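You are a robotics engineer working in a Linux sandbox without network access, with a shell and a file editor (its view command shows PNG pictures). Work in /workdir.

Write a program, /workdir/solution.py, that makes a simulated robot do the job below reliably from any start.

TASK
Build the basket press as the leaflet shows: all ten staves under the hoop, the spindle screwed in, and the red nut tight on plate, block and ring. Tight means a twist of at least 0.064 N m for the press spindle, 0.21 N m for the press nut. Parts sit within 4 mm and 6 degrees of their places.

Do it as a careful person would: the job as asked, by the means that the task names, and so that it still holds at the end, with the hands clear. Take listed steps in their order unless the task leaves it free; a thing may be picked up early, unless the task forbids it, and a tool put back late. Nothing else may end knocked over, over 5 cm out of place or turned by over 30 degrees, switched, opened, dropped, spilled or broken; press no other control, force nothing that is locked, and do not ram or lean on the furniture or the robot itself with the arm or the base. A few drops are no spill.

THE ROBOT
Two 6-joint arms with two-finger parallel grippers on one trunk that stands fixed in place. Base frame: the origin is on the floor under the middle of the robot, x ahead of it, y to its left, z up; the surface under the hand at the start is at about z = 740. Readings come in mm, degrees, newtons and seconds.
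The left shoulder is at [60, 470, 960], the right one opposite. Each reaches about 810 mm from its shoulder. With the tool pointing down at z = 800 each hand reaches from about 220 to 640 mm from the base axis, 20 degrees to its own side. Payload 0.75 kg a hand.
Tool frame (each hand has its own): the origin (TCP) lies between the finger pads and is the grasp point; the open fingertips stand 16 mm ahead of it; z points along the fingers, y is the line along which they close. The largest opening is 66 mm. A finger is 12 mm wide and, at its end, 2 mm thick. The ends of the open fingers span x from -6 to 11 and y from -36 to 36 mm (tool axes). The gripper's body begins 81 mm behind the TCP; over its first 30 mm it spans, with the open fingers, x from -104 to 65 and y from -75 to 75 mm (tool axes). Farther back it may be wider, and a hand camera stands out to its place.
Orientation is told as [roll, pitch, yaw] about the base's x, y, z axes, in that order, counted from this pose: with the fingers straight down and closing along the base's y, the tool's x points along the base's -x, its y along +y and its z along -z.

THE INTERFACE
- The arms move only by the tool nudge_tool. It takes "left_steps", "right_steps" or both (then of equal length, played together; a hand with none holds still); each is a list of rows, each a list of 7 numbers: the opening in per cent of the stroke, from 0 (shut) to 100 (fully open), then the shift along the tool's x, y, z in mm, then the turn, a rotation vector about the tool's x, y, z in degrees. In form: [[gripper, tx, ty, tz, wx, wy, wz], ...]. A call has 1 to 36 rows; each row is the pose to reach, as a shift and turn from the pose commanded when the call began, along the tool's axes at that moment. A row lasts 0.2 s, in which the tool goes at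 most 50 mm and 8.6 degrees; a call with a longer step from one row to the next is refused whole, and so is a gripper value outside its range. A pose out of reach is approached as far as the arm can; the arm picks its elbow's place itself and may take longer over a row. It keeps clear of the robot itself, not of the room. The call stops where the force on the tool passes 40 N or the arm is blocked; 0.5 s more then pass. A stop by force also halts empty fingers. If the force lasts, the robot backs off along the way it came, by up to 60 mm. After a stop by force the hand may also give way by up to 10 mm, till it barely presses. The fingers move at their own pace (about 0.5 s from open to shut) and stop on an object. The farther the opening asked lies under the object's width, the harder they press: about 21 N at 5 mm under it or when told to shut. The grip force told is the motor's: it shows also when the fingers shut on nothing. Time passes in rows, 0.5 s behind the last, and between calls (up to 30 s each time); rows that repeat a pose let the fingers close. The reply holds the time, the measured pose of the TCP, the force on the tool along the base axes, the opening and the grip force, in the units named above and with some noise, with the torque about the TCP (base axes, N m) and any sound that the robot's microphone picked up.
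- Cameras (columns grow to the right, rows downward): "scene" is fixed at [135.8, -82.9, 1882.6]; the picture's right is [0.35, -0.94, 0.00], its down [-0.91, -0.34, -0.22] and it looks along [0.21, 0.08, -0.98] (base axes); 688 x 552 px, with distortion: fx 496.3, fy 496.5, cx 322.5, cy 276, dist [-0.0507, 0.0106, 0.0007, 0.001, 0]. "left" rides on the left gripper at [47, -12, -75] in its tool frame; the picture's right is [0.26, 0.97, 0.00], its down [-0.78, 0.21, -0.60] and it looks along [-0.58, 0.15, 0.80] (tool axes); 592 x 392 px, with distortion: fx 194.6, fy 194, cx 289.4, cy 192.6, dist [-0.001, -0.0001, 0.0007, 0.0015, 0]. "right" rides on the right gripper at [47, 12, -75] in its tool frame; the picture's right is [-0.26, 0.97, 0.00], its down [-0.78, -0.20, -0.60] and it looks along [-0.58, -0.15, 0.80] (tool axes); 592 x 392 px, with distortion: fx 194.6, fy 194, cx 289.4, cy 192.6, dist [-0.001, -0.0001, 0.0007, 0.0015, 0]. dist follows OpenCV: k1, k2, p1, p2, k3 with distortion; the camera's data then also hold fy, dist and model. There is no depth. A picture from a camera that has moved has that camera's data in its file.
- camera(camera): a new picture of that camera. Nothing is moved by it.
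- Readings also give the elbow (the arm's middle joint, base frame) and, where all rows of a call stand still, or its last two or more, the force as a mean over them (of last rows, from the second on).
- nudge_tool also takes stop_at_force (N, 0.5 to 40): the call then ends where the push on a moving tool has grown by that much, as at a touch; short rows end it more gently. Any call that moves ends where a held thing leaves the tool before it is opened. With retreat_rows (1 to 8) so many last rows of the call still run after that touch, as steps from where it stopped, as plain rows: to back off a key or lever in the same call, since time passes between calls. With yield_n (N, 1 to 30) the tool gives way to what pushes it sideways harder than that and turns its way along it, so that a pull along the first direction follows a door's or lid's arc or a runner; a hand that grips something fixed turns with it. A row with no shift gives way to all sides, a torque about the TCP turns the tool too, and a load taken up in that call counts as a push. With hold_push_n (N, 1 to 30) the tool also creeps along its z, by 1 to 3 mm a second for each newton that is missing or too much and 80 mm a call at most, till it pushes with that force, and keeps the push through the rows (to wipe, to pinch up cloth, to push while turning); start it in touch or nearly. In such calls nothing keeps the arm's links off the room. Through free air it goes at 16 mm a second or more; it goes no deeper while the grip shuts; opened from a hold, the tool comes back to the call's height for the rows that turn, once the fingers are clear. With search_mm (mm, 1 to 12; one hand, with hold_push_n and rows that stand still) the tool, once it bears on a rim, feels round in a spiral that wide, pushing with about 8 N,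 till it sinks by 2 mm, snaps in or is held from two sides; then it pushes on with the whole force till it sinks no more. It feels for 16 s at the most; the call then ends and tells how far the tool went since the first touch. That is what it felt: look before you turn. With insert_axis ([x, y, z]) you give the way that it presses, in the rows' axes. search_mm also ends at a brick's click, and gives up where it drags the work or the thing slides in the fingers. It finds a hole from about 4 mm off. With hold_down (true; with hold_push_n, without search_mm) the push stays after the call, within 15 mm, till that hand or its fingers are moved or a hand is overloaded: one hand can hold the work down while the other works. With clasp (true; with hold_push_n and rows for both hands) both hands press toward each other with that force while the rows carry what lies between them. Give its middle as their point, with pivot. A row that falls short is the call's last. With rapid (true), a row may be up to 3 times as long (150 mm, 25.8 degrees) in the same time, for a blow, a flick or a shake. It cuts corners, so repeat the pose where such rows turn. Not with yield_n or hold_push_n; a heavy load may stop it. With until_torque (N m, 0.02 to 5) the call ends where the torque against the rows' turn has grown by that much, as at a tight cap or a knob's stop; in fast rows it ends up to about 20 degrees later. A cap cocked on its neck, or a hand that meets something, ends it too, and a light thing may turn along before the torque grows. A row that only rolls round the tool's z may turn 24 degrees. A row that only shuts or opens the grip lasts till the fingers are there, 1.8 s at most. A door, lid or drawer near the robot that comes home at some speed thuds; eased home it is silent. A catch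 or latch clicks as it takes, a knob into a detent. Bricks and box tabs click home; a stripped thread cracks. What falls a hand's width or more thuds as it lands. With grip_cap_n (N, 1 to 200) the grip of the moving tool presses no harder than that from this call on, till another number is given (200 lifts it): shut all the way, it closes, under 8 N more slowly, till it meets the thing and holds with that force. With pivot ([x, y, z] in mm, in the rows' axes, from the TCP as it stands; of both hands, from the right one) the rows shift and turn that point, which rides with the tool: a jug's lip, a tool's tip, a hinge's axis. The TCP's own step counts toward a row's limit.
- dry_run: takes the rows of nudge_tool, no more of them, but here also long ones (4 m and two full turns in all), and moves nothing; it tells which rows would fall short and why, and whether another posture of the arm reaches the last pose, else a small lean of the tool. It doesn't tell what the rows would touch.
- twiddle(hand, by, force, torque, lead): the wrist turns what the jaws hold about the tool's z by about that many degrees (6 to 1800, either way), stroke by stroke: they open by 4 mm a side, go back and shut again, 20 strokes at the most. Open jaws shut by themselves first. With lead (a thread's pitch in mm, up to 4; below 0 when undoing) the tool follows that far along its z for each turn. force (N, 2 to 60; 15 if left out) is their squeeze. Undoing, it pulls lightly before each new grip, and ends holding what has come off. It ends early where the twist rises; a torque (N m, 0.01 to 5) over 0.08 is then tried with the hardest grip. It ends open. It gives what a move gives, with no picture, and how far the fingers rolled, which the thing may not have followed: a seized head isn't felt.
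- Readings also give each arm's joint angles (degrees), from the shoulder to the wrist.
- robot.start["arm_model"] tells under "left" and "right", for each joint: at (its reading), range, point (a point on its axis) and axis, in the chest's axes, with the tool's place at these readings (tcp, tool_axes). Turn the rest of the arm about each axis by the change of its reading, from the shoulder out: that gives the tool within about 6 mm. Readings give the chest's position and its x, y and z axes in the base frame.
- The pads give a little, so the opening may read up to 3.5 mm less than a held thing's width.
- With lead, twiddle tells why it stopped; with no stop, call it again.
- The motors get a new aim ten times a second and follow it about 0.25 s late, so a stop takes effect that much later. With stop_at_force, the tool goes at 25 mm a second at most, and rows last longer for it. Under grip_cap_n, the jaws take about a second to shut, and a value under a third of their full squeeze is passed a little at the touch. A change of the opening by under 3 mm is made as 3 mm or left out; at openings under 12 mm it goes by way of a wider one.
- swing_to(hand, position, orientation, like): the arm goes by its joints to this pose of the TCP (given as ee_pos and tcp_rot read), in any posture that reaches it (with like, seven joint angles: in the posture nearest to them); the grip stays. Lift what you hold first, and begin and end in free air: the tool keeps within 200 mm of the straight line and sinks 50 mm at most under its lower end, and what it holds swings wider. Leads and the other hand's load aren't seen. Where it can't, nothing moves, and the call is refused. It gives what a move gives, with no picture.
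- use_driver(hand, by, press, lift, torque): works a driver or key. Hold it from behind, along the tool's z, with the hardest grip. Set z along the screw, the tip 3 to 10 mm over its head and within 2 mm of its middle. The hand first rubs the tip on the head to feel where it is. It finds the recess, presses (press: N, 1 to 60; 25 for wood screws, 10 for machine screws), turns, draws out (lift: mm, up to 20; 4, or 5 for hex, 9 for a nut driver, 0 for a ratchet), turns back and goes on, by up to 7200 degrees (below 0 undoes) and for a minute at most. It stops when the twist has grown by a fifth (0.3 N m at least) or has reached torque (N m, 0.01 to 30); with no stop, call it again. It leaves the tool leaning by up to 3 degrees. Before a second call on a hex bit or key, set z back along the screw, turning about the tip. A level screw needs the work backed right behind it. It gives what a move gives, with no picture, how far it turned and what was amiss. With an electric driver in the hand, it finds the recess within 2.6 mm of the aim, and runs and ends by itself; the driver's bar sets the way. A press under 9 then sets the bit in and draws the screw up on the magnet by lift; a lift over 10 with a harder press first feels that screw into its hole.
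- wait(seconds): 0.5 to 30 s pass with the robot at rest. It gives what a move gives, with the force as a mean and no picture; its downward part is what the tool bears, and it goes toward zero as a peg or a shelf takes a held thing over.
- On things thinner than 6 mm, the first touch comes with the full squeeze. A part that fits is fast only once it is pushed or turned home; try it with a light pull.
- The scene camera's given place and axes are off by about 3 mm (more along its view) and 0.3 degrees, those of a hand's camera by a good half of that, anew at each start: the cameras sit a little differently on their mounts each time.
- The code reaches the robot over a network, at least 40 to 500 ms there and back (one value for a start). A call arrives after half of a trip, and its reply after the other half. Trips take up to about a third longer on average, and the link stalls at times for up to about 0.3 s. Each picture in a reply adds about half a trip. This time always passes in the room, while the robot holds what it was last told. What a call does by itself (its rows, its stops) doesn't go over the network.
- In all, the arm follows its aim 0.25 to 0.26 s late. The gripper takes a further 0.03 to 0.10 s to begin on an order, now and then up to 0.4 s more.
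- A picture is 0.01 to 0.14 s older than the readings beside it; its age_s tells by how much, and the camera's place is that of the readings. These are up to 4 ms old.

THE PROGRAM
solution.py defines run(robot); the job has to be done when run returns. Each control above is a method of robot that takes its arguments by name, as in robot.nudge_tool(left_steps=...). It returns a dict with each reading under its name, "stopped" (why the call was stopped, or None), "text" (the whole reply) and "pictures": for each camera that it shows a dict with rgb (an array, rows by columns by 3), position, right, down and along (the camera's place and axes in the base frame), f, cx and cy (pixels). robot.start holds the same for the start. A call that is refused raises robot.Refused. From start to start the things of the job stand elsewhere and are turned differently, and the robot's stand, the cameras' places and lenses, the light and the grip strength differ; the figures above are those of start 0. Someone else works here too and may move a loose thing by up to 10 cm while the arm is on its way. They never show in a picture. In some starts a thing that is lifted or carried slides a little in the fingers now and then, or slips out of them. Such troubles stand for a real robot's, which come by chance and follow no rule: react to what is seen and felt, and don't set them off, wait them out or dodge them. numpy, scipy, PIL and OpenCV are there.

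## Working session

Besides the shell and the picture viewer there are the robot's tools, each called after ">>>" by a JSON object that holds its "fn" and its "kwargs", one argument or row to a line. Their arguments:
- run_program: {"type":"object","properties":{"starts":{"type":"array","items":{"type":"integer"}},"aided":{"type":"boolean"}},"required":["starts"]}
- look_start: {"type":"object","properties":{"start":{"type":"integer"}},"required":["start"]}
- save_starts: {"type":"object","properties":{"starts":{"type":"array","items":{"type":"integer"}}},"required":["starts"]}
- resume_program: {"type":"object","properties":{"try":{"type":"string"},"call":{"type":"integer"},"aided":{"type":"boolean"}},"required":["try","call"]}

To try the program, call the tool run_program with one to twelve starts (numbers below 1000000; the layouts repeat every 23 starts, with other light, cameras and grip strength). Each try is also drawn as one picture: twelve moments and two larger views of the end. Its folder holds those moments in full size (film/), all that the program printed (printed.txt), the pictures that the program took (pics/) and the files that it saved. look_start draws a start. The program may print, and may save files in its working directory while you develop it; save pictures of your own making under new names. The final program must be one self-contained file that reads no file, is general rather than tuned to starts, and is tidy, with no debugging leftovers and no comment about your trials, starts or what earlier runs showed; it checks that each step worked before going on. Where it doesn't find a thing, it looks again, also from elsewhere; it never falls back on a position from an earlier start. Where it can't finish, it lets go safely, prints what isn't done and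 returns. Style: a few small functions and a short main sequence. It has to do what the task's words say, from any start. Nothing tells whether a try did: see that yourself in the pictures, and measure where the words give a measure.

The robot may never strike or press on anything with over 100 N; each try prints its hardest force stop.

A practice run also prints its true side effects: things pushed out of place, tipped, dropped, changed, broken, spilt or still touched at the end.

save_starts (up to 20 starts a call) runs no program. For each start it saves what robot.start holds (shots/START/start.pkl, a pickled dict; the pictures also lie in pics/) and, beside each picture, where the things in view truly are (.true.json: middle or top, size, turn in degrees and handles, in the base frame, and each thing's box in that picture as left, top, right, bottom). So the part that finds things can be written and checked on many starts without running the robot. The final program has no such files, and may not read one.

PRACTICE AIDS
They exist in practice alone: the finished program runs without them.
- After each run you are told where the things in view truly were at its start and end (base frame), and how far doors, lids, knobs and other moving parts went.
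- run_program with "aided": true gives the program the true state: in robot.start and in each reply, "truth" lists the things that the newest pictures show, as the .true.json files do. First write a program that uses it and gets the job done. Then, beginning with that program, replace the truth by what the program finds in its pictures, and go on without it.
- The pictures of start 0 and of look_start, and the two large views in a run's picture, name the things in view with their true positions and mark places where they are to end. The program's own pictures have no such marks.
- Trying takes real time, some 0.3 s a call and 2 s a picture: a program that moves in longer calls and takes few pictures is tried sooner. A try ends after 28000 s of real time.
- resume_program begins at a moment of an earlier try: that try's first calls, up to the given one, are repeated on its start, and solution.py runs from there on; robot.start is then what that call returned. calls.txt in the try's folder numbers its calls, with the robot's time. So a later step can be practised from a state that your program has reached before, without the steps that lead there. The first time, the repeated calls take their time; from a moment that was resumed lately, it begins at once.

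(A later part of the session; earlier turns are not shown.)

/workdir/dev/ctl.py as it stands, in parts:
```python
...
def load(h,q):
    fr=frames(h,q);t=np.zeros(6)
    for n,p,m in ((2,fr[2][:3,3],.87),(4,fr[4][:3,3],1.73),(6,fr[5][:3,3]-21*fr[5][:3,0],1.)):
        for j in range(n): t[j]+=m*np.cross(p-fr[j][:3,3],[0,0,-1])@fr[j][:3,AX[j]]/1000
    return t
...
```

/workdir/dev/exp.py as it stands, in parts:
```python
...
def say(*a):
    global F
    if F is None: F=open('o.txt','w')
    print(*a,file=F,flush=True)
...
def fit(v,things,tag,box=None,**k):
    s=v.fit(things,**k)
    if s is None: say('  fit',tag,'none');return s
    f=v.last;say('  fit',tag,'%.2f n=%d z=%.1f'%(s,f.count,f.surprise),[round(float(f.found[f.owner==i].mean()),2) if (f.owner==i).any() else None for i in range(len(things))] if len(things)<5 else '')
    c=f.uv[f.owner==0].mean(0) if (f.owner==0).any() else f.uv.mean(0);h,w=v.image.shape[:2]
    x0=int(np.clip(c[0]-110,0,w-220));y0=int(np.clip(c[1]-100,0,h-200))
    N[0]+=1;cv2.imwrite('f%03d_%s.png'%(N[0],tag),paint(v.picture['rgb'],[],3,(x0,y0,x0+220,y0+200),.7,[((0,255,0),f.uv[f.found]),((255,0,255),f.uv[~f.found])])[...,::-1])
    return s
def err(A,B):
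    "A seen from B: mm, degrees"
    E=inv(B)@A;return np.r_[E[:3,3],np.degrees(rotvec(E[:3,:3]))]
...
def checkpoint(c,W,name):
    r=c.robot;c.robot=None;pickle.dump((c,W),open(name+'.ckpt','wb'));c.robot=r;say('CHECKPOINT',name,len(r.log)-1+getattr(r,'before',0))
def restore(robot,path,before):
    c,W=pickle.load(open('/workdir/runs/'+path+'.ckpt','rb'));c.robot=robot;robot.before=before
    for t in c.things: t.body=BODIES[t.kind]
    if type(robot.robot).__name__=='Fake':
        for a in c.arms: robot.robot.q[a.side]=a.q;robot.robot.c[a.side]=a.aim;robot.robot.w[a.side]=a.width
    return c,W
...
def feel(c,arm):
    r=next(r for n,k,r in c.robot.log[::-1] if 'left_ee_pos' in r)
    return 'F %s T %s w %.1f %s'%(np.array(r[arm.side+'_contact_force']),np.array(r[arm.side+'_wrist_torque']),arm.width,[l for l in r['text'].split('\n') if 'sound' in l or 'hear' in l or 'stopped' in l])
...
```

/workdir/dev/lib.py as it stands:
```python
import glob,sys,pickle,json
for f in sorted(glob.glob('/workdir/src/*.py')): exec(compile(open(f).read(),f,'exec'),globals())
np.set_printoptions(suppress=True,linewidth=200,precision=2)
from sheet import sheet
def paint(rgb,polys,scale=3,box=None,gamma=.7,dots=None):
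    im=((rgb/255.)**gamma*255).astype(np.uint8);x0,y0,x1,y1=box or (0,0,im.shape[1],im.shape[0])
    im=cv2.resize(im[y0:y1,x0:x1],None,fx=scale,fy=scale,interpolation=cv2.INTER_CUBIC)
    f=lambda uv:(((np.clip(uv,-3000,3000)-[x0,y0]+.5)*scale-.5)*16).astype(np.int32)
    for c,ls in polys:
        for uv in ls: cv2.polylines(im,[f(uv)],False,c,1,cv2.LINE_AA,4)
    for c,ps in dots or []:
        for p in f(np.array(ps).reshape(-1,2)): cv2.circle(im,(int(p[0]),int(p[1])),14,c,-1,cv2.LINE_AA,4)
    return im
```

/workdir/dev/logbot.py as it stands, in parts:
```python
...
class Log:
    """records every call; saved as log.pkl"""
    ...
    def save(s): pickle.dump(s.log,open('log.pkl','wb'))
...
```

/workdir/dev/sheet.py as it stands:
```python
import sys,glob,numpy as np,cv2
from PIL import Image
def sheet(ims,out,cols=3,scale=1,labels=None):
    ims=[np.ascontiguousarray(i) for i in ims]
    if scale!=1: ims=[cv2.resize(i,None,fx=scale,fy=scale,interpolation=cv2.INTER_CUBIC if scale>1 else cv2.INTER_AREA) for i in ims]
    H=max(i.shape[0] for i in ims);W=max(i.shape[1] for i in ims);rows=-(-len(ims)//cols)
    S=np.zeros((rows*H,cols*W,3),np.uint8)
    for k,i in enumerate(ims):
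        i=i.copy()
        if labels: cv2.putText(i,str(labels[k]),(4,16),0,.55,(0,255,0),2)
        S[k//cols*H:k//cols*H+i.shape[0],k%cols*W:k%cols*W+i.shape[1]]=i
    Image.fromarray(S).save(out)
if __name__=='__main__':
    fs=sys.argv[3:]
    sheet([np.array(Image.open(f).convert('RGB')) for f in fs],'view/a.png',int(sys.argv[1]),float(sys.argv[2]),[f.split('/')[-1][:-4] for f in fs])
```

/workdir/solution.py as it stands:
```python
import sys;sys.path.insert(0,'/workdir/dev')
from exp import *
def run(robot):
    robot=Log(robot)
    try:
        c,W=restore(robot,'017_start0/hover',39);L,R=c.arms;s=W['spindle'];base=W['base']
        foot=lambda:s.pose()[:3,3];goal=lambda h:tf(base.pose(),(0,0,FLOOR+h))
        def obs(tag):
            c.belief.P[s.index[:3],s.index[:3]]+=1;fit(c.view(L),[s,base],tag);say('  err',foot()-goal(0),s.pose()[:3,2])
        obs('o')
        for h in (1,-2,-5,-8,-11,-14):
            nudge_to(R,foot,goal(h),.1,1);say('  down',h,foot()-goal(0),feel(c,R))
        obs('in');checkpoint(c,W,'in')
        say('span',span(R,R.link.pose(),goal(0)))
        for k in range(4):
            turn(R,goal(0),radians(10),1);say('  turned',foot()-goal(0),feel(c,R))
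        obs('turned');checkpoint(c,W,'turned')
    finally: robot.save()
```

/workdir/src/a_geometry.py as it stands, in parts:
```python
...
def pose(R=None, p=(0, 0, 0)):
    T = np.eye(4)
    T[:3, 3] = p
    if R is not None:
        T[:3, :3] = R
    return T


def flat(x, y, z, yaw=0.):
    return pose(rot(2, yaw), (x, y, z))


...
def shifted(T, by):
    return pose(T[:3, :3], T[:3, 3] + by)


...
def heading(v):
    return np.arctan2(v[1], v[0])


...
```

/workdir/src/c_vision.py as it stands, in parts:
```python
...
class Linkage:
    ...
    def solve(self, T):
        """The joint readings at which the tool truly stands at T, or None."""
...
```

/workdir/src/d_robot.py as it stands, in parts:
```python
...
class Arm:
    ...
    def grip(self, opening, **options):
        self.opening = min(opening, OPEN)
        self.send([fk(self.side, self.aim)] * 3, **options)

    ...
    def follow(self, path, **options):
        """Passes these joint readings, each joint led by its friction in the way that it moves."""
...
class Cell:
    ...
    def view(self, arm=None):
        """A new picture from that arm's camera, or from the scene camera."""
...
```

```bash
cd /workdir && cat src/c_vision.py
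```

```text
# ---------------------------------------------------------------- what is known, and how well

def adjoint(T):
    """Turns a small motion given in the frame T into one about the base's origin."""
    R = T[:3, :3]
    return np.block([[R, np.cross(T[:3, 3], R.T).T], [np.zeros((3, 3)), R]])


class Belief:
    """Mean and covariance of all the small errors."""

    def __init__(self):
        self.x, self.P = np.zeros(0), np.zeros((0, 0))

    def add(self, size):
        self.x, self.P = np.pad(self.x, (0, size)), np.pad(self.P, (0, size))
        return np.arange(len(self.x) - size, len(self.x))

    def fade(self, index, sigma, keep=0.):
        """Keeps only that share of what was known of these errors."""
        self.x[index] *= keep
        self.P[index] *= keep
        self.P[:, index] *= keep
        self.P[index, index] += (1 - keep ** 2) * np.square(sigma)


class Frame:
    """A pose that is known up to a small error, alone or riding on a parent."""

    def __init__(self, belief):
        self.belief, self.index = belief, belief.add(6)
        self.parent = self.pivot = self.rest = None

    def put(self, T, sigma, parent=None, pivot=None):
        """Sets the pose within the parent; sigma (mm, degrees) counts in the frame pivot."""
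        self.parent, self.pivot = parent, T if pivot is None else pivot
        self.rest = inv(self.pivot) @ T
        self.belief.fade(self.index, np.r_[sigma[:3], radians(sigma[3:])])

    def local(self):
        return self.pivot @ twist(self.belief.x[self.index]) @ self.rest

    def pose(self):
        return self.parent.pose() @ self.local() if self.parent else self.local()

    def motion(self):
        """How this frame moves with each error."""
        M = self.parent.motion() if self.parent else np.zeros((6, len(self.belief.x)))
        M[:, self.index] += adjoint(self.pose() @ inv(self.rest))
        return M


class Thing(Frame):
    def __init__(self, belief, kind):
        super().__init__(belief)
        self.kind, self.body = kind, BODIES[kind]


class Linkage:
    """Where a hand truly is: joints have offsets, bend under load and have play."""
    SIGMA = radians([.4, .5, .6, 1.2, 2, 1.5, .2, .3, 8, 8, 25, .4, .4, .4])
    STRAY = np.r_[.5, .5, .5, radians([.25, .25, .3])]

    def __init__(self, belief, side, q):
        self.belief, self.side, self.q = belief, side, q
        self.index, self.stray = belief.add(14), belief.add(6)
        belief.fade(self.index, self.SIGMA)
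        belief.fade(self.stray, self.STRAY)

    def note(self, q):
        self.belief.fade(self.stray, self.STRAY, np.exp(-norm(q - self.q) / .8))
        self.q = q

    def basis(self, q):
        load = gravity_load(self.side, q)
        return np.c_[np.eye(6), np.diag(load)[:, 1:], np.diag(np.tanh(load / [1, 1, 1, .01, .01, .004]))[:, 3:]]

    def pose(self, q=None):
        q, x = self.q if q is None else q, self.belief.x
        wrist = pose(p=(0, 0, -HAND_LENGTH))
        return fk(self.side, q + self.basis(q) @ x[self.index]) @ wrist @ twist(x[self.stray]) @ inv(wrist)

    def motion(self):
        M = np.zeros((6, len(self.belief.x)))
        M[:, self.index] = jacobian(self.side, self.q, np.zeros(3)) @ self.basis(self.q)
        M[:, self.stray] = adjoint(self.pose() @ pose(p=(0, 0, -HAND_LENGTH)))
        return M

    def solve(self, T):
        """The joint readings at which the tool truly stands at T, or None."""
        q = ik(self.side, T @ inv(self.pose()) @ fk(self.side, self.q))
        q = ik(self.side, T) if q is None else q
        for _ in range(2):
            if q is not None:
                q = ik(self.side, T @ inv(self.pose(q)) @ fk(self.side, q))
        return q if q is not None and (q > JOINT_LOW).all() and (q < JOINT_HIGH).all() else None


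# ---------------------------------------------------------------- pictures

def camera_pose(picture):
    axes = np.array([picture['right'], picture['down'], picture['along']]).T
    return pose(Rotation.from_matrix(axes).as_matrix(), picture['position'])


Fit = namedtuple('Fit', 'share count surprise uv normal offset found owner')


class View:
    """One picture, with the frame of its camera and a list of what may hide things."""

    def __init__(self, picture, camera, occluders):
        self.picture, self.camera, self.occluders = picture, camera, occluders
        self.image = cv2.GaussianBlur(picture['rgb'].astype(np.float32), (0, 0), .6)

    def project(self, points, C):
        p, local = self.picture, tf(inv(C), points)
        x, y = (local[..., i] / np.maximum(local[..., 2], 1.) for i in (0, 1))
        k1, k2, p1, p2, _ = p['dist']
        r = np.minimum(x * x + y * y, 4)
        radial = 1 + k1 * r + k2 * r * r
        return np.stack([p['f'] * (x * radial + 2 * p1 * x * y + p2 * (r + 2 * x * x)) + p['cx'],
                         p['fy'] * (y * radial + p1 * (r + 2 * y * y) + 2 * p2 * x * y) + p['cy']], -1)

    def inside(self, uv):
        return ((uv > 3) & (uv < np.array(self.image.shape[1::-1]) - 4)).all(-1)

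    def sample(self, uv, image=None):
        maps = uv.reshape(len(uv), -1, 2).astype(np.float32)
        image = self.image if image is None else image
        return cv2.remap(image, maps, None, cv2.INTER_CUBIC, borderMode=cv2.BORDER_REPLICATE).reshape(*uv.shape[:-1], -1)

    def pieces(self, body, T, C, length=7):
        """Short pieces of the edges that the body doesn't hide itself: three points each, in its frame."""
        eye, out = tf(inv(T), C[:3, 3]), []
        for line in (np.asarray(line) for solid in body.solids for line in solid.edges(eye)):
            n = int(np.clip(norm(np.diff(self.project(tf(T, line), C), axis=0), axis=1).sum() / length + .5, 1, 48))
            at = (np.arange(n)[:, None] + [.22, .5, .78]) / n * (len(line) - 1)
            out.append(np.stack([np.interp(at, range(len(line)), line[:, i]) for i in range(3)], -1))
        out = np.vstack(out)
        return out[~np.any([s.hides(eye, out[:, 1], -.6) for s in body.solids], axis=0)]

    def in_sight(self, points, C, skip=()):
        eye, seen = C[:3, 3], self.inside(self.project(points, C))
        for body, T, owner in self.occluders():
            ray, to = points - eye, tf(T, body.middle) - eye
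            along = (ray @ to / (ray * ray).sum(1)).clip(0, 1)
            near = seen & (norm(along[:, None] * ray - to, axis=1) < body.radius + 2)
            if owner not in skip and near.any():
                pad = .8 if isinstance(owner, Linkage) else -.3
                hidden = [s.hides(tf(inv(T), eye), tf(inv(T), points[near]), pad) for s in body.solids]
                seen[near] = ~np.any(hidden, axis=0)
        return seen

    def edgelets(self, things):
        """Pixels, normals, sensitivity to every error, scale (px per mm) and owner of the visible pieces."""
        C, moved, out = self.camera.pose(), self.camera.motion(), []
        for k, thing in enumerate(things):
            T = thing.pose()
            points = tf(T, self.pieces(thing.body, T, C))
            uv = self.project(points, C)
            keep = self.in_sight(points[:, 1], C, [thing]) & (norm(uv[:, 2] - uv[:, 0], axis=1) > 1)
            middle, uv = points[keep, 1], uv[keep]
            normal = (uv[:, 2] - uv[:, 0])[:, ::-1] * [1, -1]
            normal /= norm(normal, axis=1, keepdims=True)
            pull = ((self.project(middle[:, None] + .01 * np.eye(3), C) - uv[:, 1:2]) * normal[:, None]).sum(2) / .01
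            H = np.c_[pull, np.cross(middle, pull)] @ (thing.motion() - moved)
            out.append((uv, normal, H, norm(pull, axis=1), np.full(len(uv), k)))
        return [np.concatenate(column) for column in zip(*out)]

    def contrast(self, uv, normal, reach):
        """Offsets across each piece, and the colour step there as a multiple of the least that counts."""
        s = np.arange(-reach - .5, reach + .6, .5)
        colour = self.sample(uv[:, :, None] + s[:, None] * normal[:, None, None]).mean(1)
        return s[1:-1], norm(colour[:, 2:] - colour[:, :-2], axis=2) / (3 + .025 * colour[:, 1:-1].mean(2))

    def search(self, uv, normal, A, rng):
        """The errors, in units of sigma, under which the most pieces fall on edges."""
        power, V = np.linalg.eigh(A.T @ A / len(A))
        wide = power > .06
        if not wide.any():
            return np.zeros(A.shape[1])
        B, V = A @ V[:, wide], V[:, wide].T
        reach = int(np.clip(3.5 * np.percentile(norm(B, axis=1), 90), 3, 40))
        step = self.contrast(uv, normal, reach)[1]
        step = step / (step + 2.5)
        step = (step - cv2.blur(step, (17, 1))).astype(np.float32)
        rows, pixel = np.arange(len(A)), 1 / np.sqrt(power[wide])
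        swarm = np.r_[np.zeros((1, len(V))), rng.normal(size=(2500, len(V))) * 1.3]
        for blur, kept in ((1.2, 60), (1, 30), (.7, 15), (.4, 8), (.2, 1)):
            at = np.rint(2 * (swarm @ B.T + reach)).astype(int).clip(0, 4 * reach)
            score = cv2.GaussianBlur(step, (11, 1), 2 * blur)[rows, at].sum(1) - .2 * (swarm ** 2).sum(1)
            best = swarm[np.argsort(-score)[:kept]]
            jitter = np.minimum(pixel * 1.2 * blur, .5)
            swarm = np.r_[best, best[rng.integers(kept, size=700)] + rng.normal(size=(700, len(V))) * jitter]
        return best[0] @ V

    def peaks(self, uv, normal):
        """For each piece the offset and strength of the nearest edge."""
        s, step = self.contrast(uv, normal, 3)
        before, here, after = step[:, :-2], step[:, 1:-1], step[:, 2:]
        merit = np.where((here >= before) & (here > after), np.sqrt(here) * np.exp(-s[1:-1] ** 2 / 3), 0)
        rows, i = np.arange(len(uv)), merit.argmax(1)
        a, b, c = before[rows, i], here[rows, i], after[rows, i]
        return s[i + 1] + (.25 * (c - a) / np.maximum(2 * b - a - c, 1e-6)).clip(-.3, .3), b * (merit[rows, i] > 0)

    def fit(self, things, least=.45, commit=True):
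        """Fits the things' edges. Returns the share of them found, and learns from them if that is enough."""
        belief = self.camera.belief
        start, rng = belief.x.copy(), np.random.default_rng(0)
        uv, normal, H, scale, owner = self.edgelets(things)
        if len(uv) < 6:
            return None
        used = np.flatnonzero(abs(H).max(0) > 1e-6)
        values, vectors = np.linalg.eigh(belief.P[np.ix_(used, used)] * np.outer(*[abs(H[:, used]).max(0)] * 2))
        vectors, values = vectors[:, values > 1e-6], values[values > 1e-6]
        root = belief.P[:, used] @ (abs(H[:, used]).max(0)[:, None] * vectors / np.sqrt(values))
        z = self.search(uv, normal, H @ root, rng)
        for _ in range(3):
            belief.x = start + root @ z
            uv, normal, H, scale, owner = self.edgelets(things)
            if len(uv) < 6:
                belief.x = start
                return None
            offset, strength = self.peaks(uv, normal)
            A, left, spread = H @ root, offset, np.hypot(.3, .2 * scale)
            wanted = offset + A @ z
            for _ in range(4):
                weight = strength ** 2 / (strength ** 2 + 3) / (1 + (left / (1.5 * spread)) ** 2) ** 2 / (1.5 * spread) ** 2
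                information = np.eye(len(z)) + A.T @ (weight[:, None] * A)
                z = np.linalg.solve(information, A.T @ (weight * wanted))
                left = wanted - A @ z
        found = (strength > 1) & (abs(left) < 2 * spread)
        self.last = Fit(found.mean(), found.sum(), norm(z), uv[:, 1], normal, offset, found, owner)
        belief.x = start
        if found.mean() >= least and commit:
            belief.x = start + root @ z
            belief.P = belief.P - root @ (np.eye(len(z)) - np.linalg.inv(information)) @ root.T
        return found.mean()
```

```bash
cd /workdir && cat src/d_robot.py src/e_plan.py
```

```text
# ---------------------------------------------------------------- the robot

OPEN = 66.


class Trouble(Exception):
    """A step did not go as planned."""


def sag(side, q):
    """How far each joint hangs off its command, and the half width of its friction band around that."""
    middle = radians(gravity_load(side, q) * [0, .79, .52, 4.3, 3.3, 8])
    return middle, radians([.16, .27, .38, .18, .3, .18]) + [0, .5 * abs(middle[1]), 0, 0, 0, 0]


class Arm:
    """Commands one arm so that its soft joints come to rest at the readings that are wanted."""

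    def __init__(self, cell, side):
        self.cell, self.side, self.held, self.opening = cell, side, None, OPEN
        start = cell.robot.start
        self.link = Linkage(cell.belief, side, np.zeros(6))
        self.read(start)
        self.mount = inv(self.told(start)) @ camera_pose(start['pictures'][side])
        self.camera = Frame(cell.belief)
        self.camera.put(self.mount, (1, 1, 1.5, .12, .12, .12), self.link)
        self.guess_aim()

    @property
    def q(self):
        return self.link.q

    def told(self, reply):
        turn = Rotation.from_euler('xyz', reply[self.side + '_tcp_rot'], degrees=True)
        return pose(turn.as_matrix() @ DOWNWARD, reply[self.side + '_ee_pos'])

    def read(self, reply):
        """Takes in the readings; the tool's pose sharpens the rounded joint angles."""
        q = radians(np.delete(reply[self.side + '_joint angles'], 2)) * JOINT_SIGN[self.side]
        T, F = self.told(reply), fk(self.side, q)
        weight = np.r_[[1 / 130] * 3, 1, 1, 1]
        A, miss = jacobian(self.side, q) * weight[:, None], np.r_[T[:3, 3] - F[:3, 3], rotvec(T[:3, :3] @ F[:3, :3].T)]
        self.link.note(q + np.linalg.solve(A.T @ A + np.eye(6), A.T @ (miss * weight)))
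        self.width = reply[self.side + '_gripper_width']

    def guess_aim(self):
        self.aim, self.play = self.q - sag(self.side, self.q)[0], np.zeros(6)

    def send(self, poses, **options):
        for i in range(0, len(poses), 36):
            rows = [inv(fk(self.side, self.aim)) @ T for T in poses[i:i + 36]]
            rows = [[self.opening / OPEN * 100, *T[:3, 3].tolist(), *np.degrees(rotvec(T[:3, :3])).round(5).tolist()]
                    for T in rows]
            stopped = self.cell.call('nudge_tool', **{self.side + '_steps': rows}, **options)
            aim = ik(self.side, poses[i + len(rows) - 1])
            if stopped or aim is None:
                self.guess_aim()
                raise Trouble(f'the {self.side} arm stopped: {stopped or "out of reach"}')
            self.aim = aim

    def grip(self, opening, **options):
        self.opening = min(opening, OPEN)
        self.send([fk(self.side, self.aim)] * 3, **options)

    def swing(self, q):
        """Goes through free air, straight in the joints."""
        middle, band = sag(self.side, q)
        aim = q - middle + np.sign(q - self.q) * band
        T = fk(self.side, aim)
        try:
            stopped = self.cell.call(
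                'swing_to', hand=self.side, position=T[:3, 3].tolist(),
                orientation=Rotation.from_matrix(T[:3, :3] @ DOWNWARD).as_euler('xyz', degrees=True).tolist(),
                like=np.insert(np.degrees(aim * JOINT_SIGN[self.side]), 2, 0).tolist())
        except self.cell.robot.Refused:
            return self.follow(np.linspace(self.q, q, int(abs(q - self.q).sum() / .06) + 2)[1:])
        if stopped:
            self.guess_aim()
            raise Trouble(f'the {self.side} arm stopped: {stopped}')
        self.aim, self.play = aim, np.clip(aim + middle - self.q, -band, band)

    def follow(self, path, **options):
        """Passes these joint readings, each joint led by its friction in the way that it moves."""
        before, play, poses = self.q, self.play, [fk(self.side, self.aim)]
        for last, q in zip([before, *path], path):
            middle, band = sag(self.side, q)
            play = np.clip(play + 10 * (q - last), -band, band)
            A, B = poses[-1], fk(self.side, q - middle + play)
            n = int(max(norm(B[:3, 3] - A[:3, 3]) / 45, norm(rotvec(A[:3, :3].T @ B[:3, :3])) / .14)) + 1
            poses += [blend(A, B, (i + 1) / n) for i in range(n)]
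        self.send(poses[1:], **options)
        self.play = np.where(abs(self.q - before) > .008, play, np.clip(self.aim + middle - self.q, -band, band))

    def slide(self, point, moves):
        """Moves a point that rides with the hand by small shifts (each counted from here), without turning the command."""
        before, aim, play, rng = self.q, self.aim, self.play, np.random.default_rng(0)
        effect = jacobian(self.side, before, point)[:3]
        cause, band = np.linalg.inv(jacobian(self.side, aim))[:, :3], sag(self.side, before)[1]
        poses, gone = [fk(self.side, aim)], np.zeros(3)
        for move in moves:
            best = want = move - gone
            for spread in (6, 3, 1.5, .7, .3, .1):
                shifts = np.r_[[best, 0 * best], best + rng.normal(size=(300, 3)) * spread]
                led = shifts @ cause.T + play
                result = (led - np.clip(led, -band, band)) @ effect.T
                i = ((((result - want) * [1, 1, .4]) ** 2).sum(1) + .002 * ((shifts - want) ** 2).sum(1)).argmin()
                best = shifts[i]
            gone, play = gone + result[i], np.clip(led[i], -band, band)
            poses.append(shifted(poses[-1], best))
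        self.send(poses[1:])
        moved, led = self.q - before, self.aim - aim
        self.play = np.where((abs(moved) > .0015) & (moved * led > 0), np.sign(moved) * band,
                             np.clip(self.play + led - moved, -band, band))

    def bodies(self):
        return arm_bodies(self.side, self.q, self.width, self.link.pose())


class Cell:
    """The robot, the things on its table, and what is known about them."""

    def __init__(self, robot):
        self.robot, self.belief, self.things = robot, Belief(), []
        self.arms = [Arm(self, side) for side in SHOULDER]
        self.overhead = Frame(self.belief)
        self.overhead.put(camera_pose(robot.start['pictures']['scene']), (2.5, 2.5, 5, .25, .25, .25))

    def other(self, arm):
        return self.arms[arm is self.arms[0]]

    def call(self, tool, **arguments):
        reply = getattr(self.robot, tool)(**arguments)
        for arm in self.arms:
            arm.read(reply)
        return reply['stopped']

    def view(self, arm=None):
        """A new picture from that arm's camera, or from the scene camera."""
        name = arm.side if arm else 'scene'
        picture = self.robot.camera(camera=name)['pictures'][name]
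        if arm:
            q = ik(arm.side, camera_pose(picture) @ inv(arm.mount))
            arm.link.note(q if q is not None and abs(q - arm.q).max() < .1 else arm.q)
        return View(picture, arm.camera if arm else self.overhead, lambda: self.occluders(arm))

    def occluders(self, viewer):
        found = [(thing.body, thing.pose(), thing) for thing in self.things]
        for arm in self.arms:
            found += [(body, T, arm.link) for body, T in arm.bodies()[:1 if arm is viewer else None]]
        return found
# ---------------------------------------------------------------- free space

ROOMY = 18.                       # the gap kept while swinging


class Space:
    """What one arm has to keep clear of, as things stand now."""

    def __init__(self, cell, arm, with_other=True):
        self.arm, other = arm, cell.other(arm)
        solids = [(t.body, t.pose(), 0) for t in cell.things if t is not arm.held] + [(b, T, 0) for b, T in cell.fences]
        solids += [(b, T, 12) for b, T in other.bodies() if with_other]
        self.solids = [(b, inv(T), tf(T, b.cloud), pad) for b, T, pad in solids]
        self.centres = np.array([tf(T, b.middle) for b, T, _ in solids])
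        self.radii = np.array([b.radius + pad for b, _, pad in solids])

    def gap(self, q, opening, load=None):
        """The least gap, up to ROOMY, at these readings; load is a (body, pose in the hand)."""
        tool, gap = self.arm.link.pose(q), ROOMY
        for body, T in arm_bodies(self.arm.side, q, opening, tool) + ([(load[0], tool @ load[1])] if load else []):
            cloud, back = tf(T, body.cloud), inv(T)
            gap = min(gap, cloud[:, 2].min() - TABLE)
            for i in np.flatnonzero(norm(self.centres - tf(T, body.middle), axis=1) < self.radii + body.radius + gap):
                other, to_other, points, pad = self.solids[i]
                gap = min(other.distance(tf(to_other, cloud), gap + pad), body.distance(tf(back, points), gap + pad)) - pad
        return gap

    def way_out(self, T, opening, load=None, shortest=24):
        """The straight shift that takes the hand from T into the open with most room to spare, or None."""
        q = self.arm.link.solve(T)
        if q is None:
            return None
        floor, home = min(self.gap(q, opening, load) - .7, 4), heading(SHOULDER[self.arm.side] - T[:3, 3])
        ways = [UP, -T[:3, 2]] + [rot(2, home + radians(a)) @ rot(1, radians(t)) @ UP
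                                  for t, a in product((25, 55, 80), (0, 50, -50, 100, -100, 180))]
        best, least = None, np.inf
        for k, way in enumerate(ways):
            cost = 60. * (k > 1)
            for length in (6, 12, 24, 36, 50, 65, 80, 100, 120, 145):
                q = self.arm.link.solve(shifted(T, length * way))
                gap = -np.inf if q is None else self.gap(q, opening, load)
                cost += (ROOMY - gap) ** 2 + 10
                if gap < floor or cost > least:
                    break
                if gap >= ROOMY - 2 and length >= shortest:
                    best, least = length * way, cost
                    break
        return best

    def passable(self, a, b, opening, load, floor):
        steps = int(abs(b - a) @ [600, 600, 500, 200, 300, 110] / 22) + 2
        return all(self.gap(q, opening, load) >= floor for q in np.linspace(a, b, steps)[1:-1])

    def route(self, a, b, opening, load=None):
        """Stops between which the arm can swing from a to b, or None."""
        floor = min(self.gap(a, opening, load), self.gap(b, opening, load), ROOMY) - 3
        raised = np.array([0, -1., 0, 0, 0, 0])
        routes = [[a + i * raised] * (i > 0) + [b + j * raised] * (j > 0) + [b]
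                  for i, j in sorted(product((0, .15, .35), repeat=2), key=sum)]
        for stops in routes + [stops[:-2] + [REST[self.arm.side]] + stops[-2:] for stops in routes[::-1]]:
            if all(self.passable(p, q, opening, load, floor) for p, q in pairwise([a] + stops)):
                return stops
        return None


REST = {side: ik(side, pose(leaning(0, 0), (270, y, 1090))) for side, y in (('left', 400), ('right', -400))}

# ---------------------------------------------------------------- grips

Grip = namedtuple('Grip', 'tool width spread cost')


def pinch(azimuth, tilt, low, level, y=0.):
    """Tool pose whose finger ends reach down to low and lie squarely on the part's axis at the height level."""
    slope, rise, R = np.tan(abs(tilt)) + 1e-6, level - low, leaning(azimuth, tilt)
    behind, ahead = min(rise * slope, 14), np.clip(min(rise / slope, 14 / cos(tilt) - rise * slope), 0, 14)
    forward = np.copysign(1, tilt) * np.array([cos(azimuth), sin(azimuth), 0])
    return pose(R, (0, y, low) - forward * (ahead - behind) / 2 - R @ (PAD[int(tilt >= 0)], 0, TIP))


def family(width, spread, low, level, cost=0., azimuth=0., y=0., tilts=range(-60, 71, 10)):
    """Grips that differ in tilt; a positive tilt keeps the camera under the fingers, where it sees the part."""
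    return [Grip(pinch(azimuth, radians(t), low, level, y), width, spread, cost + ((t - 20) / 25) ** 2 + 2 * (t < 0))
            for t in tilts]


GRIPS = {
    'stave': (family(10, 20, 78, 89) + family(10, 20, 86, 93, 1)
              + family(28, 35, 80, 90, 1, pi / 2) + family(28, 35, 87, 93, 1.5, pi / 2)),
    'hoop': [g for y in (60.3, -60.3) for g in family(16, 26, 3, 15, y=y, tilts=range(-60, 71, 15))],
    'spindle': family(14, 30, 112, 128, tilts=range(0, 81, 10)),
    'plate': family(40, 56, 62, 75) + family(40, 56, 73, 81, 1),
    'block': family(52, OPEN, 5, 13),
    'ring': family(36, 50, 3, 7),
    'nut': family(30, 44, 5, 14),
}


def turns(count):
    return [flat(0, 0, 0, 2 * pi * i / count) for i in range(count)]


def strain(q):
    """How awkward a posture is: elbow nearly straight, wrist nearly straight, or a joint near its stop."""
    near = np.maximum(radians(20) - np.minimum(q - JOINT_LOW, JOINT_HIGH - q), 0)
    return (near ** 2).sum() / radians(10) ** 2 + (q[3] / radians(70)) ** 2


def cramp(gap):
    return np.inf if gap < 1.2 else (max(0, 7 - gap) / 2) ** 2
```

>>> {"fn": "resume_program", "kwargs": {
  "try": "017_start0",
  "call": 39
}}

```text
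start 0: the program ran to its end; ended at 67 s after 13 calls; force stops 0; side effects: bp spindle is still touched; picture: runs/018_start0/film.png
truly, at the start (base frame, mm): oak stave middle [404.0, 340.0, 800.0], turned -91.0 degrees; oak stave middle [404.0, 298.0, 800.0], turned -91.0 degrees; oak stave middle [403.0, 256.0, 800.0], turned -91.0 degrees; oak stave middle [403.0, 214.0, 800.0], turned -91.0 degrees; oak stave middle [402.0, 172.0, 800.0], turned -91.0 degrees; oak stave middle [484.0, 340.0, 800.0], turned -91.0 degrees; oak stave middle [484.0, 298.0, 800.0], turned -91.0 degrees; oak stave middle [483.0, 256.0, 800.0], turned -91.0 degrees; oak stave middle [483.0, 214.0, 800.0], turned -91.0 degrees; oak stave middle [482.0, 172.0, 800.0], turned -91.0 degrees; basket hoop middle [598.0, -126.0, 749.0], turned -75.0 degrees; press plate middle [739.0, -366.0, 784.0], turned -80.0 degrees; pressure block middle [306.0, -347.0, 751.0], turned -99.0 degrees; thrust ring middle [333.0, -151.0, 745.0], turned -152.0 degrees; press spindle middle [482.0, -315.0, 819.0], turned -93.0 degrees; press nut middle [407.0, 50.0, 753.0], turned 139.0 degrees
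truly, at the end (base frame, mm): oak stave middle [404.0, 340.0, 800.0], turned -91.0 degrees; oak stave middle [404.0, 298.0, 800.0], turned -91.0 degrees; oak stave middle [403.0, 256.0, 800.0], turned -91.0 degrees; oak stave middle [484.0, 340.0, 800.0], turned -91.0 degrees; oak stave middle [484.0, 298.0, 800.0], turned -91.0 degrees; oak stave middle [483.0, 256.0, 800.0], turned -91.0 degrees; oak stave middle [483.0, 214.0, 800.0], turned -91.0 degrees; oak stave middle [482.0, 172.0, 800.0], turned -91.0 degrees; basket hoop middle [598.0, -126.0, 749.0], turned -75.0 degrees; press plate middle [739.0, -366.0, 784.0], turned -80.0 degrees; pressure block middle [306.0, -347.0, 751.0], turned -99.0 degrees; thrust ring middle [333.0, -151.0, 745.0], turned -152.0 degrees; press spindle middle [545.0, 35.0, 854.0], turned 156.0 degrees; press nut middle [407.0, 50.0, 753.0], turned 139.0 degrees; stave holder middle [443.0, 256.0, 754.0], turned -91.0 degrees; leaflet middle [801.0, 46.0, 873.0], turned -88.0 degrees
```

```bash
cd /workdir && cat runs/018_start0/o.txt; ls runs/018_start0 runs/018_start0/pics; python3 dev/sheet.py 3 0.8 runs/018_start0/f0*.png
```

```text
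  fit o 0.73 n=149 z=1.4 [0.58, 0.76]
  err [-0.93  0.63  5.37] [0.   0.01 1.  ]
  down 1 [-0.22  0.82  3.02] F [-3.6 -2.  -0.3] T [-0.05  0.02  0.03] w 12.7 []
  down -2 [ 1.81  0.34 -1.04] F [ 0.1 -1.9  4.7] T [-0.08  0.08  0.05] w 12.5 []
  down -5 [ 1.99  0.8  -1.17] F [-0.6 -1.2  4.2] T [-0.09  0.13  0.05] w 12.4 []
  down -8 [ 3.43  2.51 -1.32] F [3.5 1.  6.9] T [-0.12  0.1   0.02] w 12.2 []
  down -11 [ 3.6   2.5  -1.18] F [10.7  9.6  2.9] T [0.06 0.03 0.06] w 12.2 []
  down -14 [ 6.05  4.43 -1.  ] F [15.7 16.   5.2] T [ 0.11 -0.03  0.08] w 12.2 []
  fit in 0.63 n=127 z=2.6 [0.35, 0.69]
  err [ 5.58  1.28 -1.28] [-0.03 -0.02  1.  ]
CHECKPOINT in 47
span [52, 24]
  turned [ 6.21  2.63 -1.48] F [ 6.2  4.5 -0.5] T [-0.03  0.13  0.  ] w 12.2 []
  turned [ 6.11  3.21 -1.75] F [-4.2 -3.2  1.3] T [0.14 0.02 0.  ] w 12.2 []
  turned [ 5.93  3.78 -2.  ] F [ 0.6 -0.2  0. ] T [ 0.18 -0.01  0.03] w 12.2 []
  turned [ 6.34  3.05 -2.33] F [ 0.2 -2.3  0.4] T [ 0.08 -0.01  0.06] w 12.1 []
  fit turned 0.65 n=132 z=1.4 [0.46, 0.69]
  err [ 6.82  0.53 -2.53] [-0.04 -0.03  1.  ]
CHECKPOINT turned 52
runs/018_start0:
calls.txt
f001_o.png
f002_in.png
f003_turned.png
film
film.png
in.ckpt
log.pkl
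o.txt
pics
printed.txt
solution.py
turned.ckpt

runs/018_start0/pics:
049_left.json
049_left.png
058_left.json
058_left.png
064_left.json
064_left.png
```

View /workdir/view/a.png

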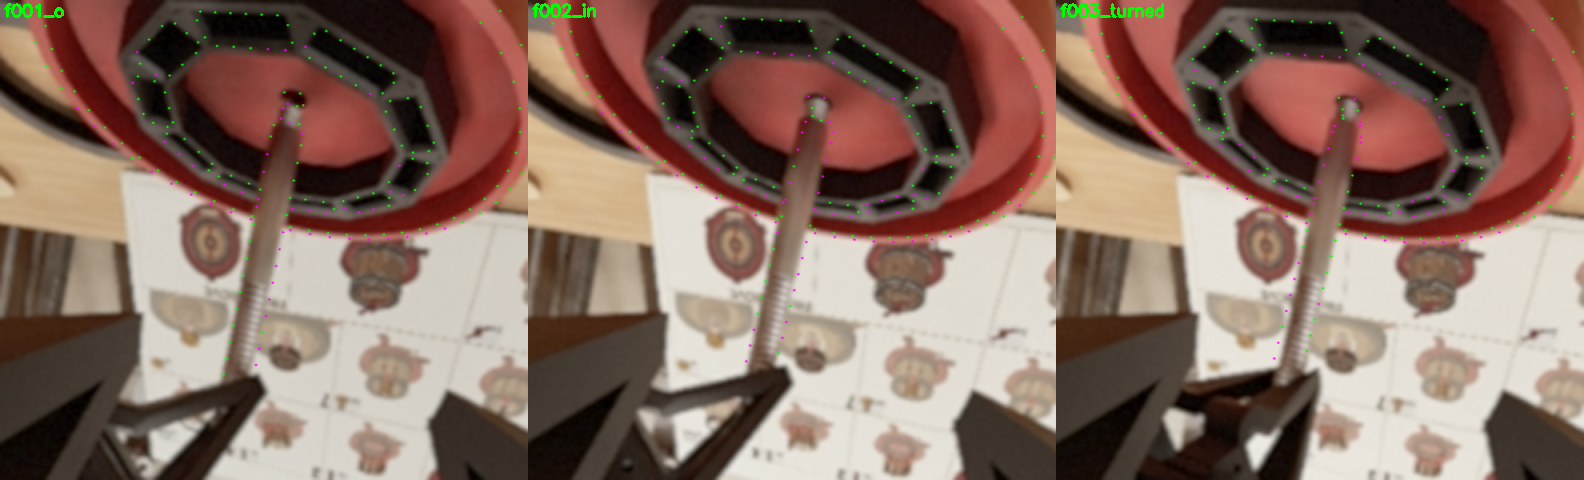

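```bash
cd /workdir && cat dev/logbot.py dev/fake.py && cat runs/018_start0/calls.txt | tail -16 | cut -c1-200 && python3 -c "
import json;d=json.load(open('shots/0/pics/000_scene.true.json')) if __import__('os').path.exists('shots/0/pics/000_scene.true.json') else None
print(str(d)[:1500])"; ls shots/0 shots/0/pics
```

```text
import pickle
class Log:
    """records every call; saved as log.pkl"""
    def __init__(s,robot): s.robot=robot;s.start=robot.start;s.Refused=robot.Refused;s.log=[("start",{},robot.start)];s.before=0
    def __getattr__(s,name):
        def f(**k):
            try: r=getattr(s.robot,name)(**k)
            except s.robot.Refused as e:
                s.log.append((name,k,{'refused':str(e)}));print('REFUSED',name,e);raise
            s.log.append((name,k,r));return r
        return f
    def save(s): pickle.dump(s.log,open('log.pkl','wb'))
class Replay:
    class Refused(Exception): pass
    def __init__(s,run): s.log=pickle.load(open(f'/workdir/runs/{run}/log.pkl','rb'));s.start=s.log[0][2];s.n=0
    def __getattr__(s,name):
        def f(**k):
            s.n+=1;n,_,r=s.log[s.n];assert n==name,(s.n,n,name)
            if 'refused' in r: raise s.Refused(r['refused'])
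            return r
        return f
"kinematic stand-in: ideal play, blank pictures"
from lib import *
class Fake:
    class Refused(Exception): pass
    def __init__(s,start=0):
        s.start=r=pickle.load(open(f'/workdir/shots/{start}/start.pkl','rb'));s.q={};s.c={};s.w={};s.mount={};s.t=0;s.n=0;s.pics=0;s.hold=lambda h:10.
        for h in SHOULDER:
            s.q[h]=radians(np.delete(r[h+'_joint angles'],2))*JOINT_SIGN[h];s.c[h]=s.q[h]-sag(h,s.q[h])[0];s.w[h]=66.
            s.mount[h]=inv(fk(h,s.q[h]))@camera_pose(r['pictures'][h])
    def reply(s):
        r={'stopped':None,'text':'','time':s.t};s.n+=1
        for h in SHOULDER:
            T=fk(h,s.q[h]);r[h+'_ee_pos']=T[:3,3].tolist();r[h+'_tcp_rot']=Rotation.from_matrix(T[:3,:3]@DOWNWARD).as_euler('xyz',degrees=True).tolist()
            r[h+'_joint angles']=np.insert(np.degrees(s.q[h]*JOINT_SIGN[h]),2,0).tolist();r[h+'_gripper_width']=s.w[h];r[h+'_contact_force']=r[h+'_wrist_torque']=[0,0,0]
        return r
    def go(s,h,T):
        c=ik(h,T)
        if c is None: print('FAKE: out of reach');return
        s.c[h]=c;m,b=sag(h,s.q[h]);m,b=sag(h,c+m);s.q[h]=np.clip(s.q[h],c+m-b,c+m+b)
    def swing_to(s,hand,position,orientation,like):
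        s.go(hand,pose(Rotation.from_euler('xyz',orientation,degrees=True).as_matrix()@DOWNWARD,position));s.t+=2.2;return s.reply()
    def nudge_tool(s,left_steps=None,right_steps=None,**k):
        for h,rows in (('left',left_steps),('right',right_steps)):
            if rows:
                assert len(rows)<=36;json.dumps(rows);json.dumps(k);A=P=fk(h,s.c[h])
                for r in rows:
                    T=A@twist(np.r_[r[1:4],radians(r[4:])]);E=inv(P)@T;assert 0<=r[0]<=100
                    if norm(E[:3,3])>50 or norm(rotvec(E[:3,:3]))>radians(8.6): raise s.Refused('long row')
                    s.go(h,T);P=T;s.w[h]=r[0]*.66 if r[0]>0 else s.hold(h)
                s.t+=.2*len(rows)+.8
        return s.reply()
    def wait(s,seconds): s.t+=seconds;return s.reply()
    def camera(s,camera):
        p=dict(s.start['pictures'][camera]);p['rgb']=p['rgb']*0;s.pics+=1;s.t+=.4
        if camera!='scene':
            C=fk(camera,s.q[camera])@s.mount[camera];p.update(position=C[:3,3],right=C[:3,0],down=C[:3,1],along=C[:3,2])
        return {'pictures':{camera:p}}
if __name__=='__main__':
    import runpy,os,time;os.makedirs('/tmp/fake',exist_ok=True);os.chdir('/tmp/fake');f=Fake(int(sys.argv[1]) if sys.argv[1:] else 0);t=time.time()
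    runpy.run_path('/workdir/solution.py')['run'](f);print('calls',f.n,'pics',f.pics,'sim',f.t,'cpu',time.time()-t)
37 48.8 s nudge_tool
38 50.0 s nudge_tool
39 51.1 s nudge_tool
40 51.4 s camera
41 53.2 s nudge_tool
42 54.8 s nudge_tool
43 56.1 s nudge_tool
44 57.7 s nudge_tool
45 59.5 s nudge_tool
46 61.4 s nudge_tool
47 61.6 s camera
48 63.0 s nudge_tool
49 64.2 s nudge_tool
50 65.3 s nudge_tool
51 66.5 s nudge_tool
52 66.7 s camera
{'time_s': 0.0, 'things': [{'name': 'oak stave', 'centre': [404.0, 340.0, 800.0], 'size': [28.0, 10.0, 100.0], 'yaw': -91.0, 'tilt': 0, 'foot_top_z': [750.0, 850.0], 'box': [177, 199, 199, 219]}, {'name': 'oak stave', 'centre': [404.0, 298.0, 800.0], 'size': [28.0, 10.0, 100.0], 'yaw': -91.0, 'tilt': 0, 'foot_top_z': [750.0, 850.0], 'box': [195, 205, 215, 225]}, {'name': 'oak stave', 'centre': [403.0, 256.0, 800.0], 'size': [28.0, 10.0, 100.0], 'yaw': -91.0, 'tilt': 0, 'foot_top_z': [750.0, 850.0], 'box': [212, 212, 231, 231]}, {'name': 'oak stave', 'centre': [403.0, 214.0, 800.0], 'size': [28.0, 10.0, 100.0], 'yaw': -91.0, 'tilt': 0, 'foot_top_z': [750.0, 850.0], 'box': [229, 218, 248, 237]}, {'name': 'oak stave', 'centre': [402.0, 172.0, 800.0], 'size': [28.0, 10.0, 100.0], 'yaw': -91.0, 'tilt': 0, 'foot_top_z': [750.0, 850.0], 'box': [247, 225, 264, 244]}, {'name': 'oak stave', 'centre': [484.0, 340.0, 800.0], 'size': [28.0, 10.0, 100.0], 'yaw': -91.0, 'tilt': 0, 'foot_top_z': [750.0, 850.0], 'box': [195, 169, 213, 190]}, {'name': 'oak stave', 'centre': [484.0, 298.0, 800.0], 'size': [28.0, 10.0, 100.0], 'yaw': -91.0, 'tilt': 0, 'foot_top_z': [750.0, 850.0], 'box': [209, 174, 229, 196]}, {'name': 'oak stave', 'centre': [483.0, 256.0, 800.0], 'size': [28.0, 10.0, 100.0], 'yaw': -91.0, 'tilt': 0, 'foot_top_z': [750.0, 850.0], 'box': [226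, 180, 245, 201]}, {'name': 'oak stave', 'centre': [483.0, 214.0, 800.0], 'size': [28.0, 10.0, 100.0], 'yaw': -91.0, 'tilt': 0, 'foot_top_z'
shots/0:
pics
start.pkl

shots/0/pics:
000_left.json
000_left.png
000_left.true.json
000_right.json
000_right.png
000_right.true.json
000_scene.json
000_scene.png
000_scene.true.json
```

```bash
cd /workdir && cat >> dev/exp.py <<'EOF'
def truth(c,name):
    for n,k,r in c.robot.log[::-1]:
        t=r.get('truth')
        if t is not None:
            t=t['things'] if isinstance(t,dict) else t
            return [(x['centre'],x.get('yaw'),x.get('tilt')) for x in t if name in x['name']]
def text(c): return c.robot.log[-1][2].get('text','')
EOF
cat > solution.py <<'EOF'
import sys;sys.path.insert(0,'/workdir/dev')
from exp import *
def run(robot):
    robot=Log(robot)
    try:
        c,W=restore(robot,'018_start0/turned',52);L,R=c.arms;s=W['spindle'];base=W['base']
        goal=lambda h:tf(base.pose(),(0,0,FLOOR+h))
        def obs(tag):
            c.belief.P[s.index[:3],s.index[:3]]+=[.1,.1,2];fit(c.view(L),[s,base],tag);say('  err',s.pose()[:3,3]-goal(0),s.pose()[:3,2],truth(c,'spindle'))
        R.grip(26);R.held=None;s.put(flat(0,0,FLOOR-1),(.3,.3,1,1.5,1.5,.1),base);obs('free');say(text(c))
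        g=GRIPS['spindle'][5];at=lambda a:s.pose()@flat(0,0,0,a)@g.tool
        ok=[a for a in range(-90,180,2) if R.link.solve(at(radians(a))) is not None];say('reach',ok[0],ok[-1])
        a0,a1=radians(ok[-1]-6),radians(ok[0]+6)
        def arc(a,b,drop=0,**k):
            n=int(abs(b-a)/radians(7))+1
            R.follow([R.link.solve(shifted(at(a+(b-a)*(i+1)/n),-UP*drop*(i+1)/n)) for i in range(n)],**k)
        now=lambda:heading(R.link.pose()[:3,2])-heading(base.pose()[:3,0])
        for k in range(8):
            arc(now(),a0);e=err(R.link.pose(),at(a0));R.grip(0,grip_cap_n=200);w=R.width
            arc(a0,a1,.5);say('stroke',k,e[:3],w,err(R.link.pose(),at(a1))[:3],feel(c,R),truth(c,'spindle'))
            R.grip(26);obs('s')
        checkpoint(c,W,'strokes')
    finally: robot.save()
EOF
python3 dev/fake.py; tail -5 /tmp/fake/o.txt
```

```text
calls 33 pics 9 sim 73.39999999999999 cpu 1.7612464427947998
  err [ 0. -0. -1.] [-0.  0.  1.] None
stroke 7 [ 0.01 -0.02  0.01] 10.0 [0.39 0.02 0.33] F [0 0 0] T [0 0 0] w 10.0 [] None
  fit s 0.00 n=0 z=0.0 [0.0, 0.0]
  err [ 0. -0. -1.] [-0.  0.  1.] None
CHECKPOINT strokes 94
```

>>> {"fn": "resume_program", "kwargs": {
  "try": "018_start0",
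  "call": 52,
  "aided": true
}}

```text
start 0: the program ran to its end; ended at 146 s after 42 calls; force stops 0; side effects: none; picture: runs/019_start0/film.png
truly, at the start (base frame, mm): oak stave middle [404.0, 340.0, 800.0], turned -91.0 degrees; oak stave middle [404.0, 298.0, 800.0], turned -91.0 degrees; oak stave middle [403.0, 256.0, 800.0], turned -91.0 degrees; oak stave middle [403.0, 214.0, 800.0], turned -91.0 degrees; oak stave middle [402.0, 172.0, 800.0], turned -91.0 degrees; oak stave middle [484.0, 340.0, 800.0], turned -91.0 degrees; oak stave middle [484.0, 298.0, 800.0], turned -91.0 degrees; oak stave middle [483.0, 256.0, 800.0], turned -91.0 degrees; oak stave middle [483.0, 214.0, 800.0], turned -91.0 degrees; oak stave middle [482.0, 172.0, 800.0], turned -91.0 degrees; basket hoop middle [598.0, -126.0, 749.0], turned -75.0 degrees; press plate middle [739.0, -366.0, 784.0], turned -80.0 degrees; pressure block middle [306.0, -347.0, 751.0], turned -99.0 degrees; thrust ring middle [333.0, -151.0, 745.0], turned -152.0 degrees; press spindle middle [482.0, -315.0, 819.0], turned -93.0 degrees; press nut middle [407.0, 50.0, 753.0], turned 139.0 degrees
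truly, at the end (base frame, mm): oak stave middle [404.0, 340.0, 800.0], turned -91.0 degrees; oak stave middle [404.0, 298.0, 800.0], turned -91.0 degrees; oak stave middle [403.0, 256.0, 800.0], turned -91.0 degrees; oak stave middle [484.0, 340.0, 800.0], turned -91.0 degrees; oak stave middle [484.0, 298.0, 800.0], turned -91.0 degrees; oak stave middle [483.0, 256.0, 800.0], turned -91.0 degrees; oak stave middle [483.0, 214.0, 800.0], turned -91.0 degrees; oak stave middle [482.0, 172.0, 800.0], turned -91.0 degrees; basket hoop middle [598.0, -126.0, 749.0], turned -75.0 degrees; press plate middle [739.0, -366.0, 784.0], turned -80.0 degrees; pressure block middle [306.0, -347.0, 751.0], turned -99.0 degrees; thrust ring middle [333.0, -151.0, 745.0], turned -152.0 degrees; press spindle middle [545.0, 35.0, 851.0], turned -70.0 degrees; press nut middle [407.0, 50.0, 753.0], turned 139.0 degrees; stave holder middle [443.0, 256.0, 754.0], turned -91.0 degrees; leaflet middle [801.0, 46.0, 873.0], turned -88.0 degrees
```

```bash
cd /workdir && cut -c1-420 runs/019_start0/o.txt
```

```text
  fit free 0.65 n=132 z=0.5 [0.43, 0.7]
  err [-0.01 -0.11 -0.65] [ 0. -0.  1.] [([545.0, 35.0, 854.0], 156.0, 0)]
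taken
reach 4 88
stroke 0 [ 2.23 -0.65 -0.59] 12.8 [ 1.49 -0.72  0.96] F [-2.4 -5.  -0.4] T [0.12 0.03 0.09] w 13.1 [] [([545.0, 35.0, 854.0], 84.0, 0)]
  fit s 0.67 n=137 z=0.8 [0.46, 0.71]
  err [ 0.05 -0.12  0.54] [ 0.01 -0.    1.  ] [([545.0, 35.0, 854.0], 84.0, 0)]
stroke 1 [ 1.52 -1.01 -0.36] 13.0 [ 2.05 -0.13  0.74] F [-2.1 -4.1  0.1] T [ 0.09 -0.01  0.03] w 12.9 [] [([545.0, 35.0, 854.0], 14.0, 0)]
  fit s 0.69 n=142 z=0.5 [0.46, 0.74]
  err [ 0.05 -0.19  0.25] [ 0.01 -0.01  1.  ] [([545.0, 35.0, 854.0], 14.0, 0)]
stroke 2 [ 1.89 -0.39 -1.22] 13.0 [2.04 0.37 0.  ] F [-7.3 -9.4  1.7] T [0.09 0.1  0.02] w 13.0 [] [([545.0, 35.0, 853.0], -59.0, 0)]
  fit s 0.66 n=137 z=0.4 [0.41, 0.72]
  err [ 0.1  -0.18 -0.18] [ 0.02 -0.01  1.  ] [([545.0, 35.0, 853.0], -59.0, 0)]
stroke 3 [ 2.11 -1.24  0.06] 13.1 [3.08 0.56 0.61] F [-4.1 -6.1 -0.7] T [0.12 0.02 0.05] w 13.1 [] [([545.0, 35.0, 853.0], -134.0, 0)]
  fit s 0.65 n=133 z=0.7 [0.43, 0.7]
  err [ 0.16 -0.17 -0.74] [ 0.02 -0.01  1.  ] [([545.0, 35.0, 853.0], -134.0, 0)]
stroke 4 [ 1.79 -1.15 -1.11] 13.1 [ 2.71  0.66 -0.75] F [-3.8 -6.8  0. ] T [0.02 0.01 0.05] w 13.1 [] [([545.0, 35.0, 852.0], 155.0, 0)]
  fit s 0.64 n=131 z=0.7 [0.43, 0.68]
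  err [ 0.24 -0.19 -1.38] [ 0.03 -0.01  1.  ] [([545.0, 35.0, 852.0], 154.0, 0)]
stroke 5 [ 1.2  -1.55 -0.43] 13.0 [ 1.45  1.04 -0.69] F [-4.3 -5.5 -0.3] T [ 0.08 -0.01  0.01] w 13.1 [] [([545.0, 35.0, 852.0], 84.0, 0)]
  fit s 0.67 n=139 z=0.5 [0.62, 0.69]
  err [ 0.38 -0.17 -1.73] [ 0.03 -0.01  1.  ] [([545.0, 35.0, 852.0], 84.0, 0)]
stroke 6 [ 1.72 -0.98 -0.83] 13.1 [ 2.78  1.42 -1.2 ] F [-5.7 -4.9  1.7] T [-0.02  0.11  0.02] w 13.0 [] [([545.0, 35.0, 852.0], 5.0, 0)]
  fit s 0.67 n=139 z=0.4 [0.57, 0.69]
  err [ 0.43 -0.27 -2.16] [ 0.03 -0.01  1.  ] [([545.0, 35.0, 852.0], 4.0, 0)]
stroke 7 [ 1.66 -0.96 -1.32] 13.0 [ 2.91  1.8  -1.41] F [-6.1 -7.2  0.5] T [0.05 0.03 0.09] w 13.1 [] [([545.0, 35.0, 851.0], -70.0, 0)]
  fit s 0.67 n=138 z=0.4 [0.51, 0.7]
  err [ 0.55 -0.3  -2.67] [ 0.04 -0.01  1.  ] [([545.0, 35.0, 851.0], -70.0, 0)]
CHECKPOINT strokes 94
```

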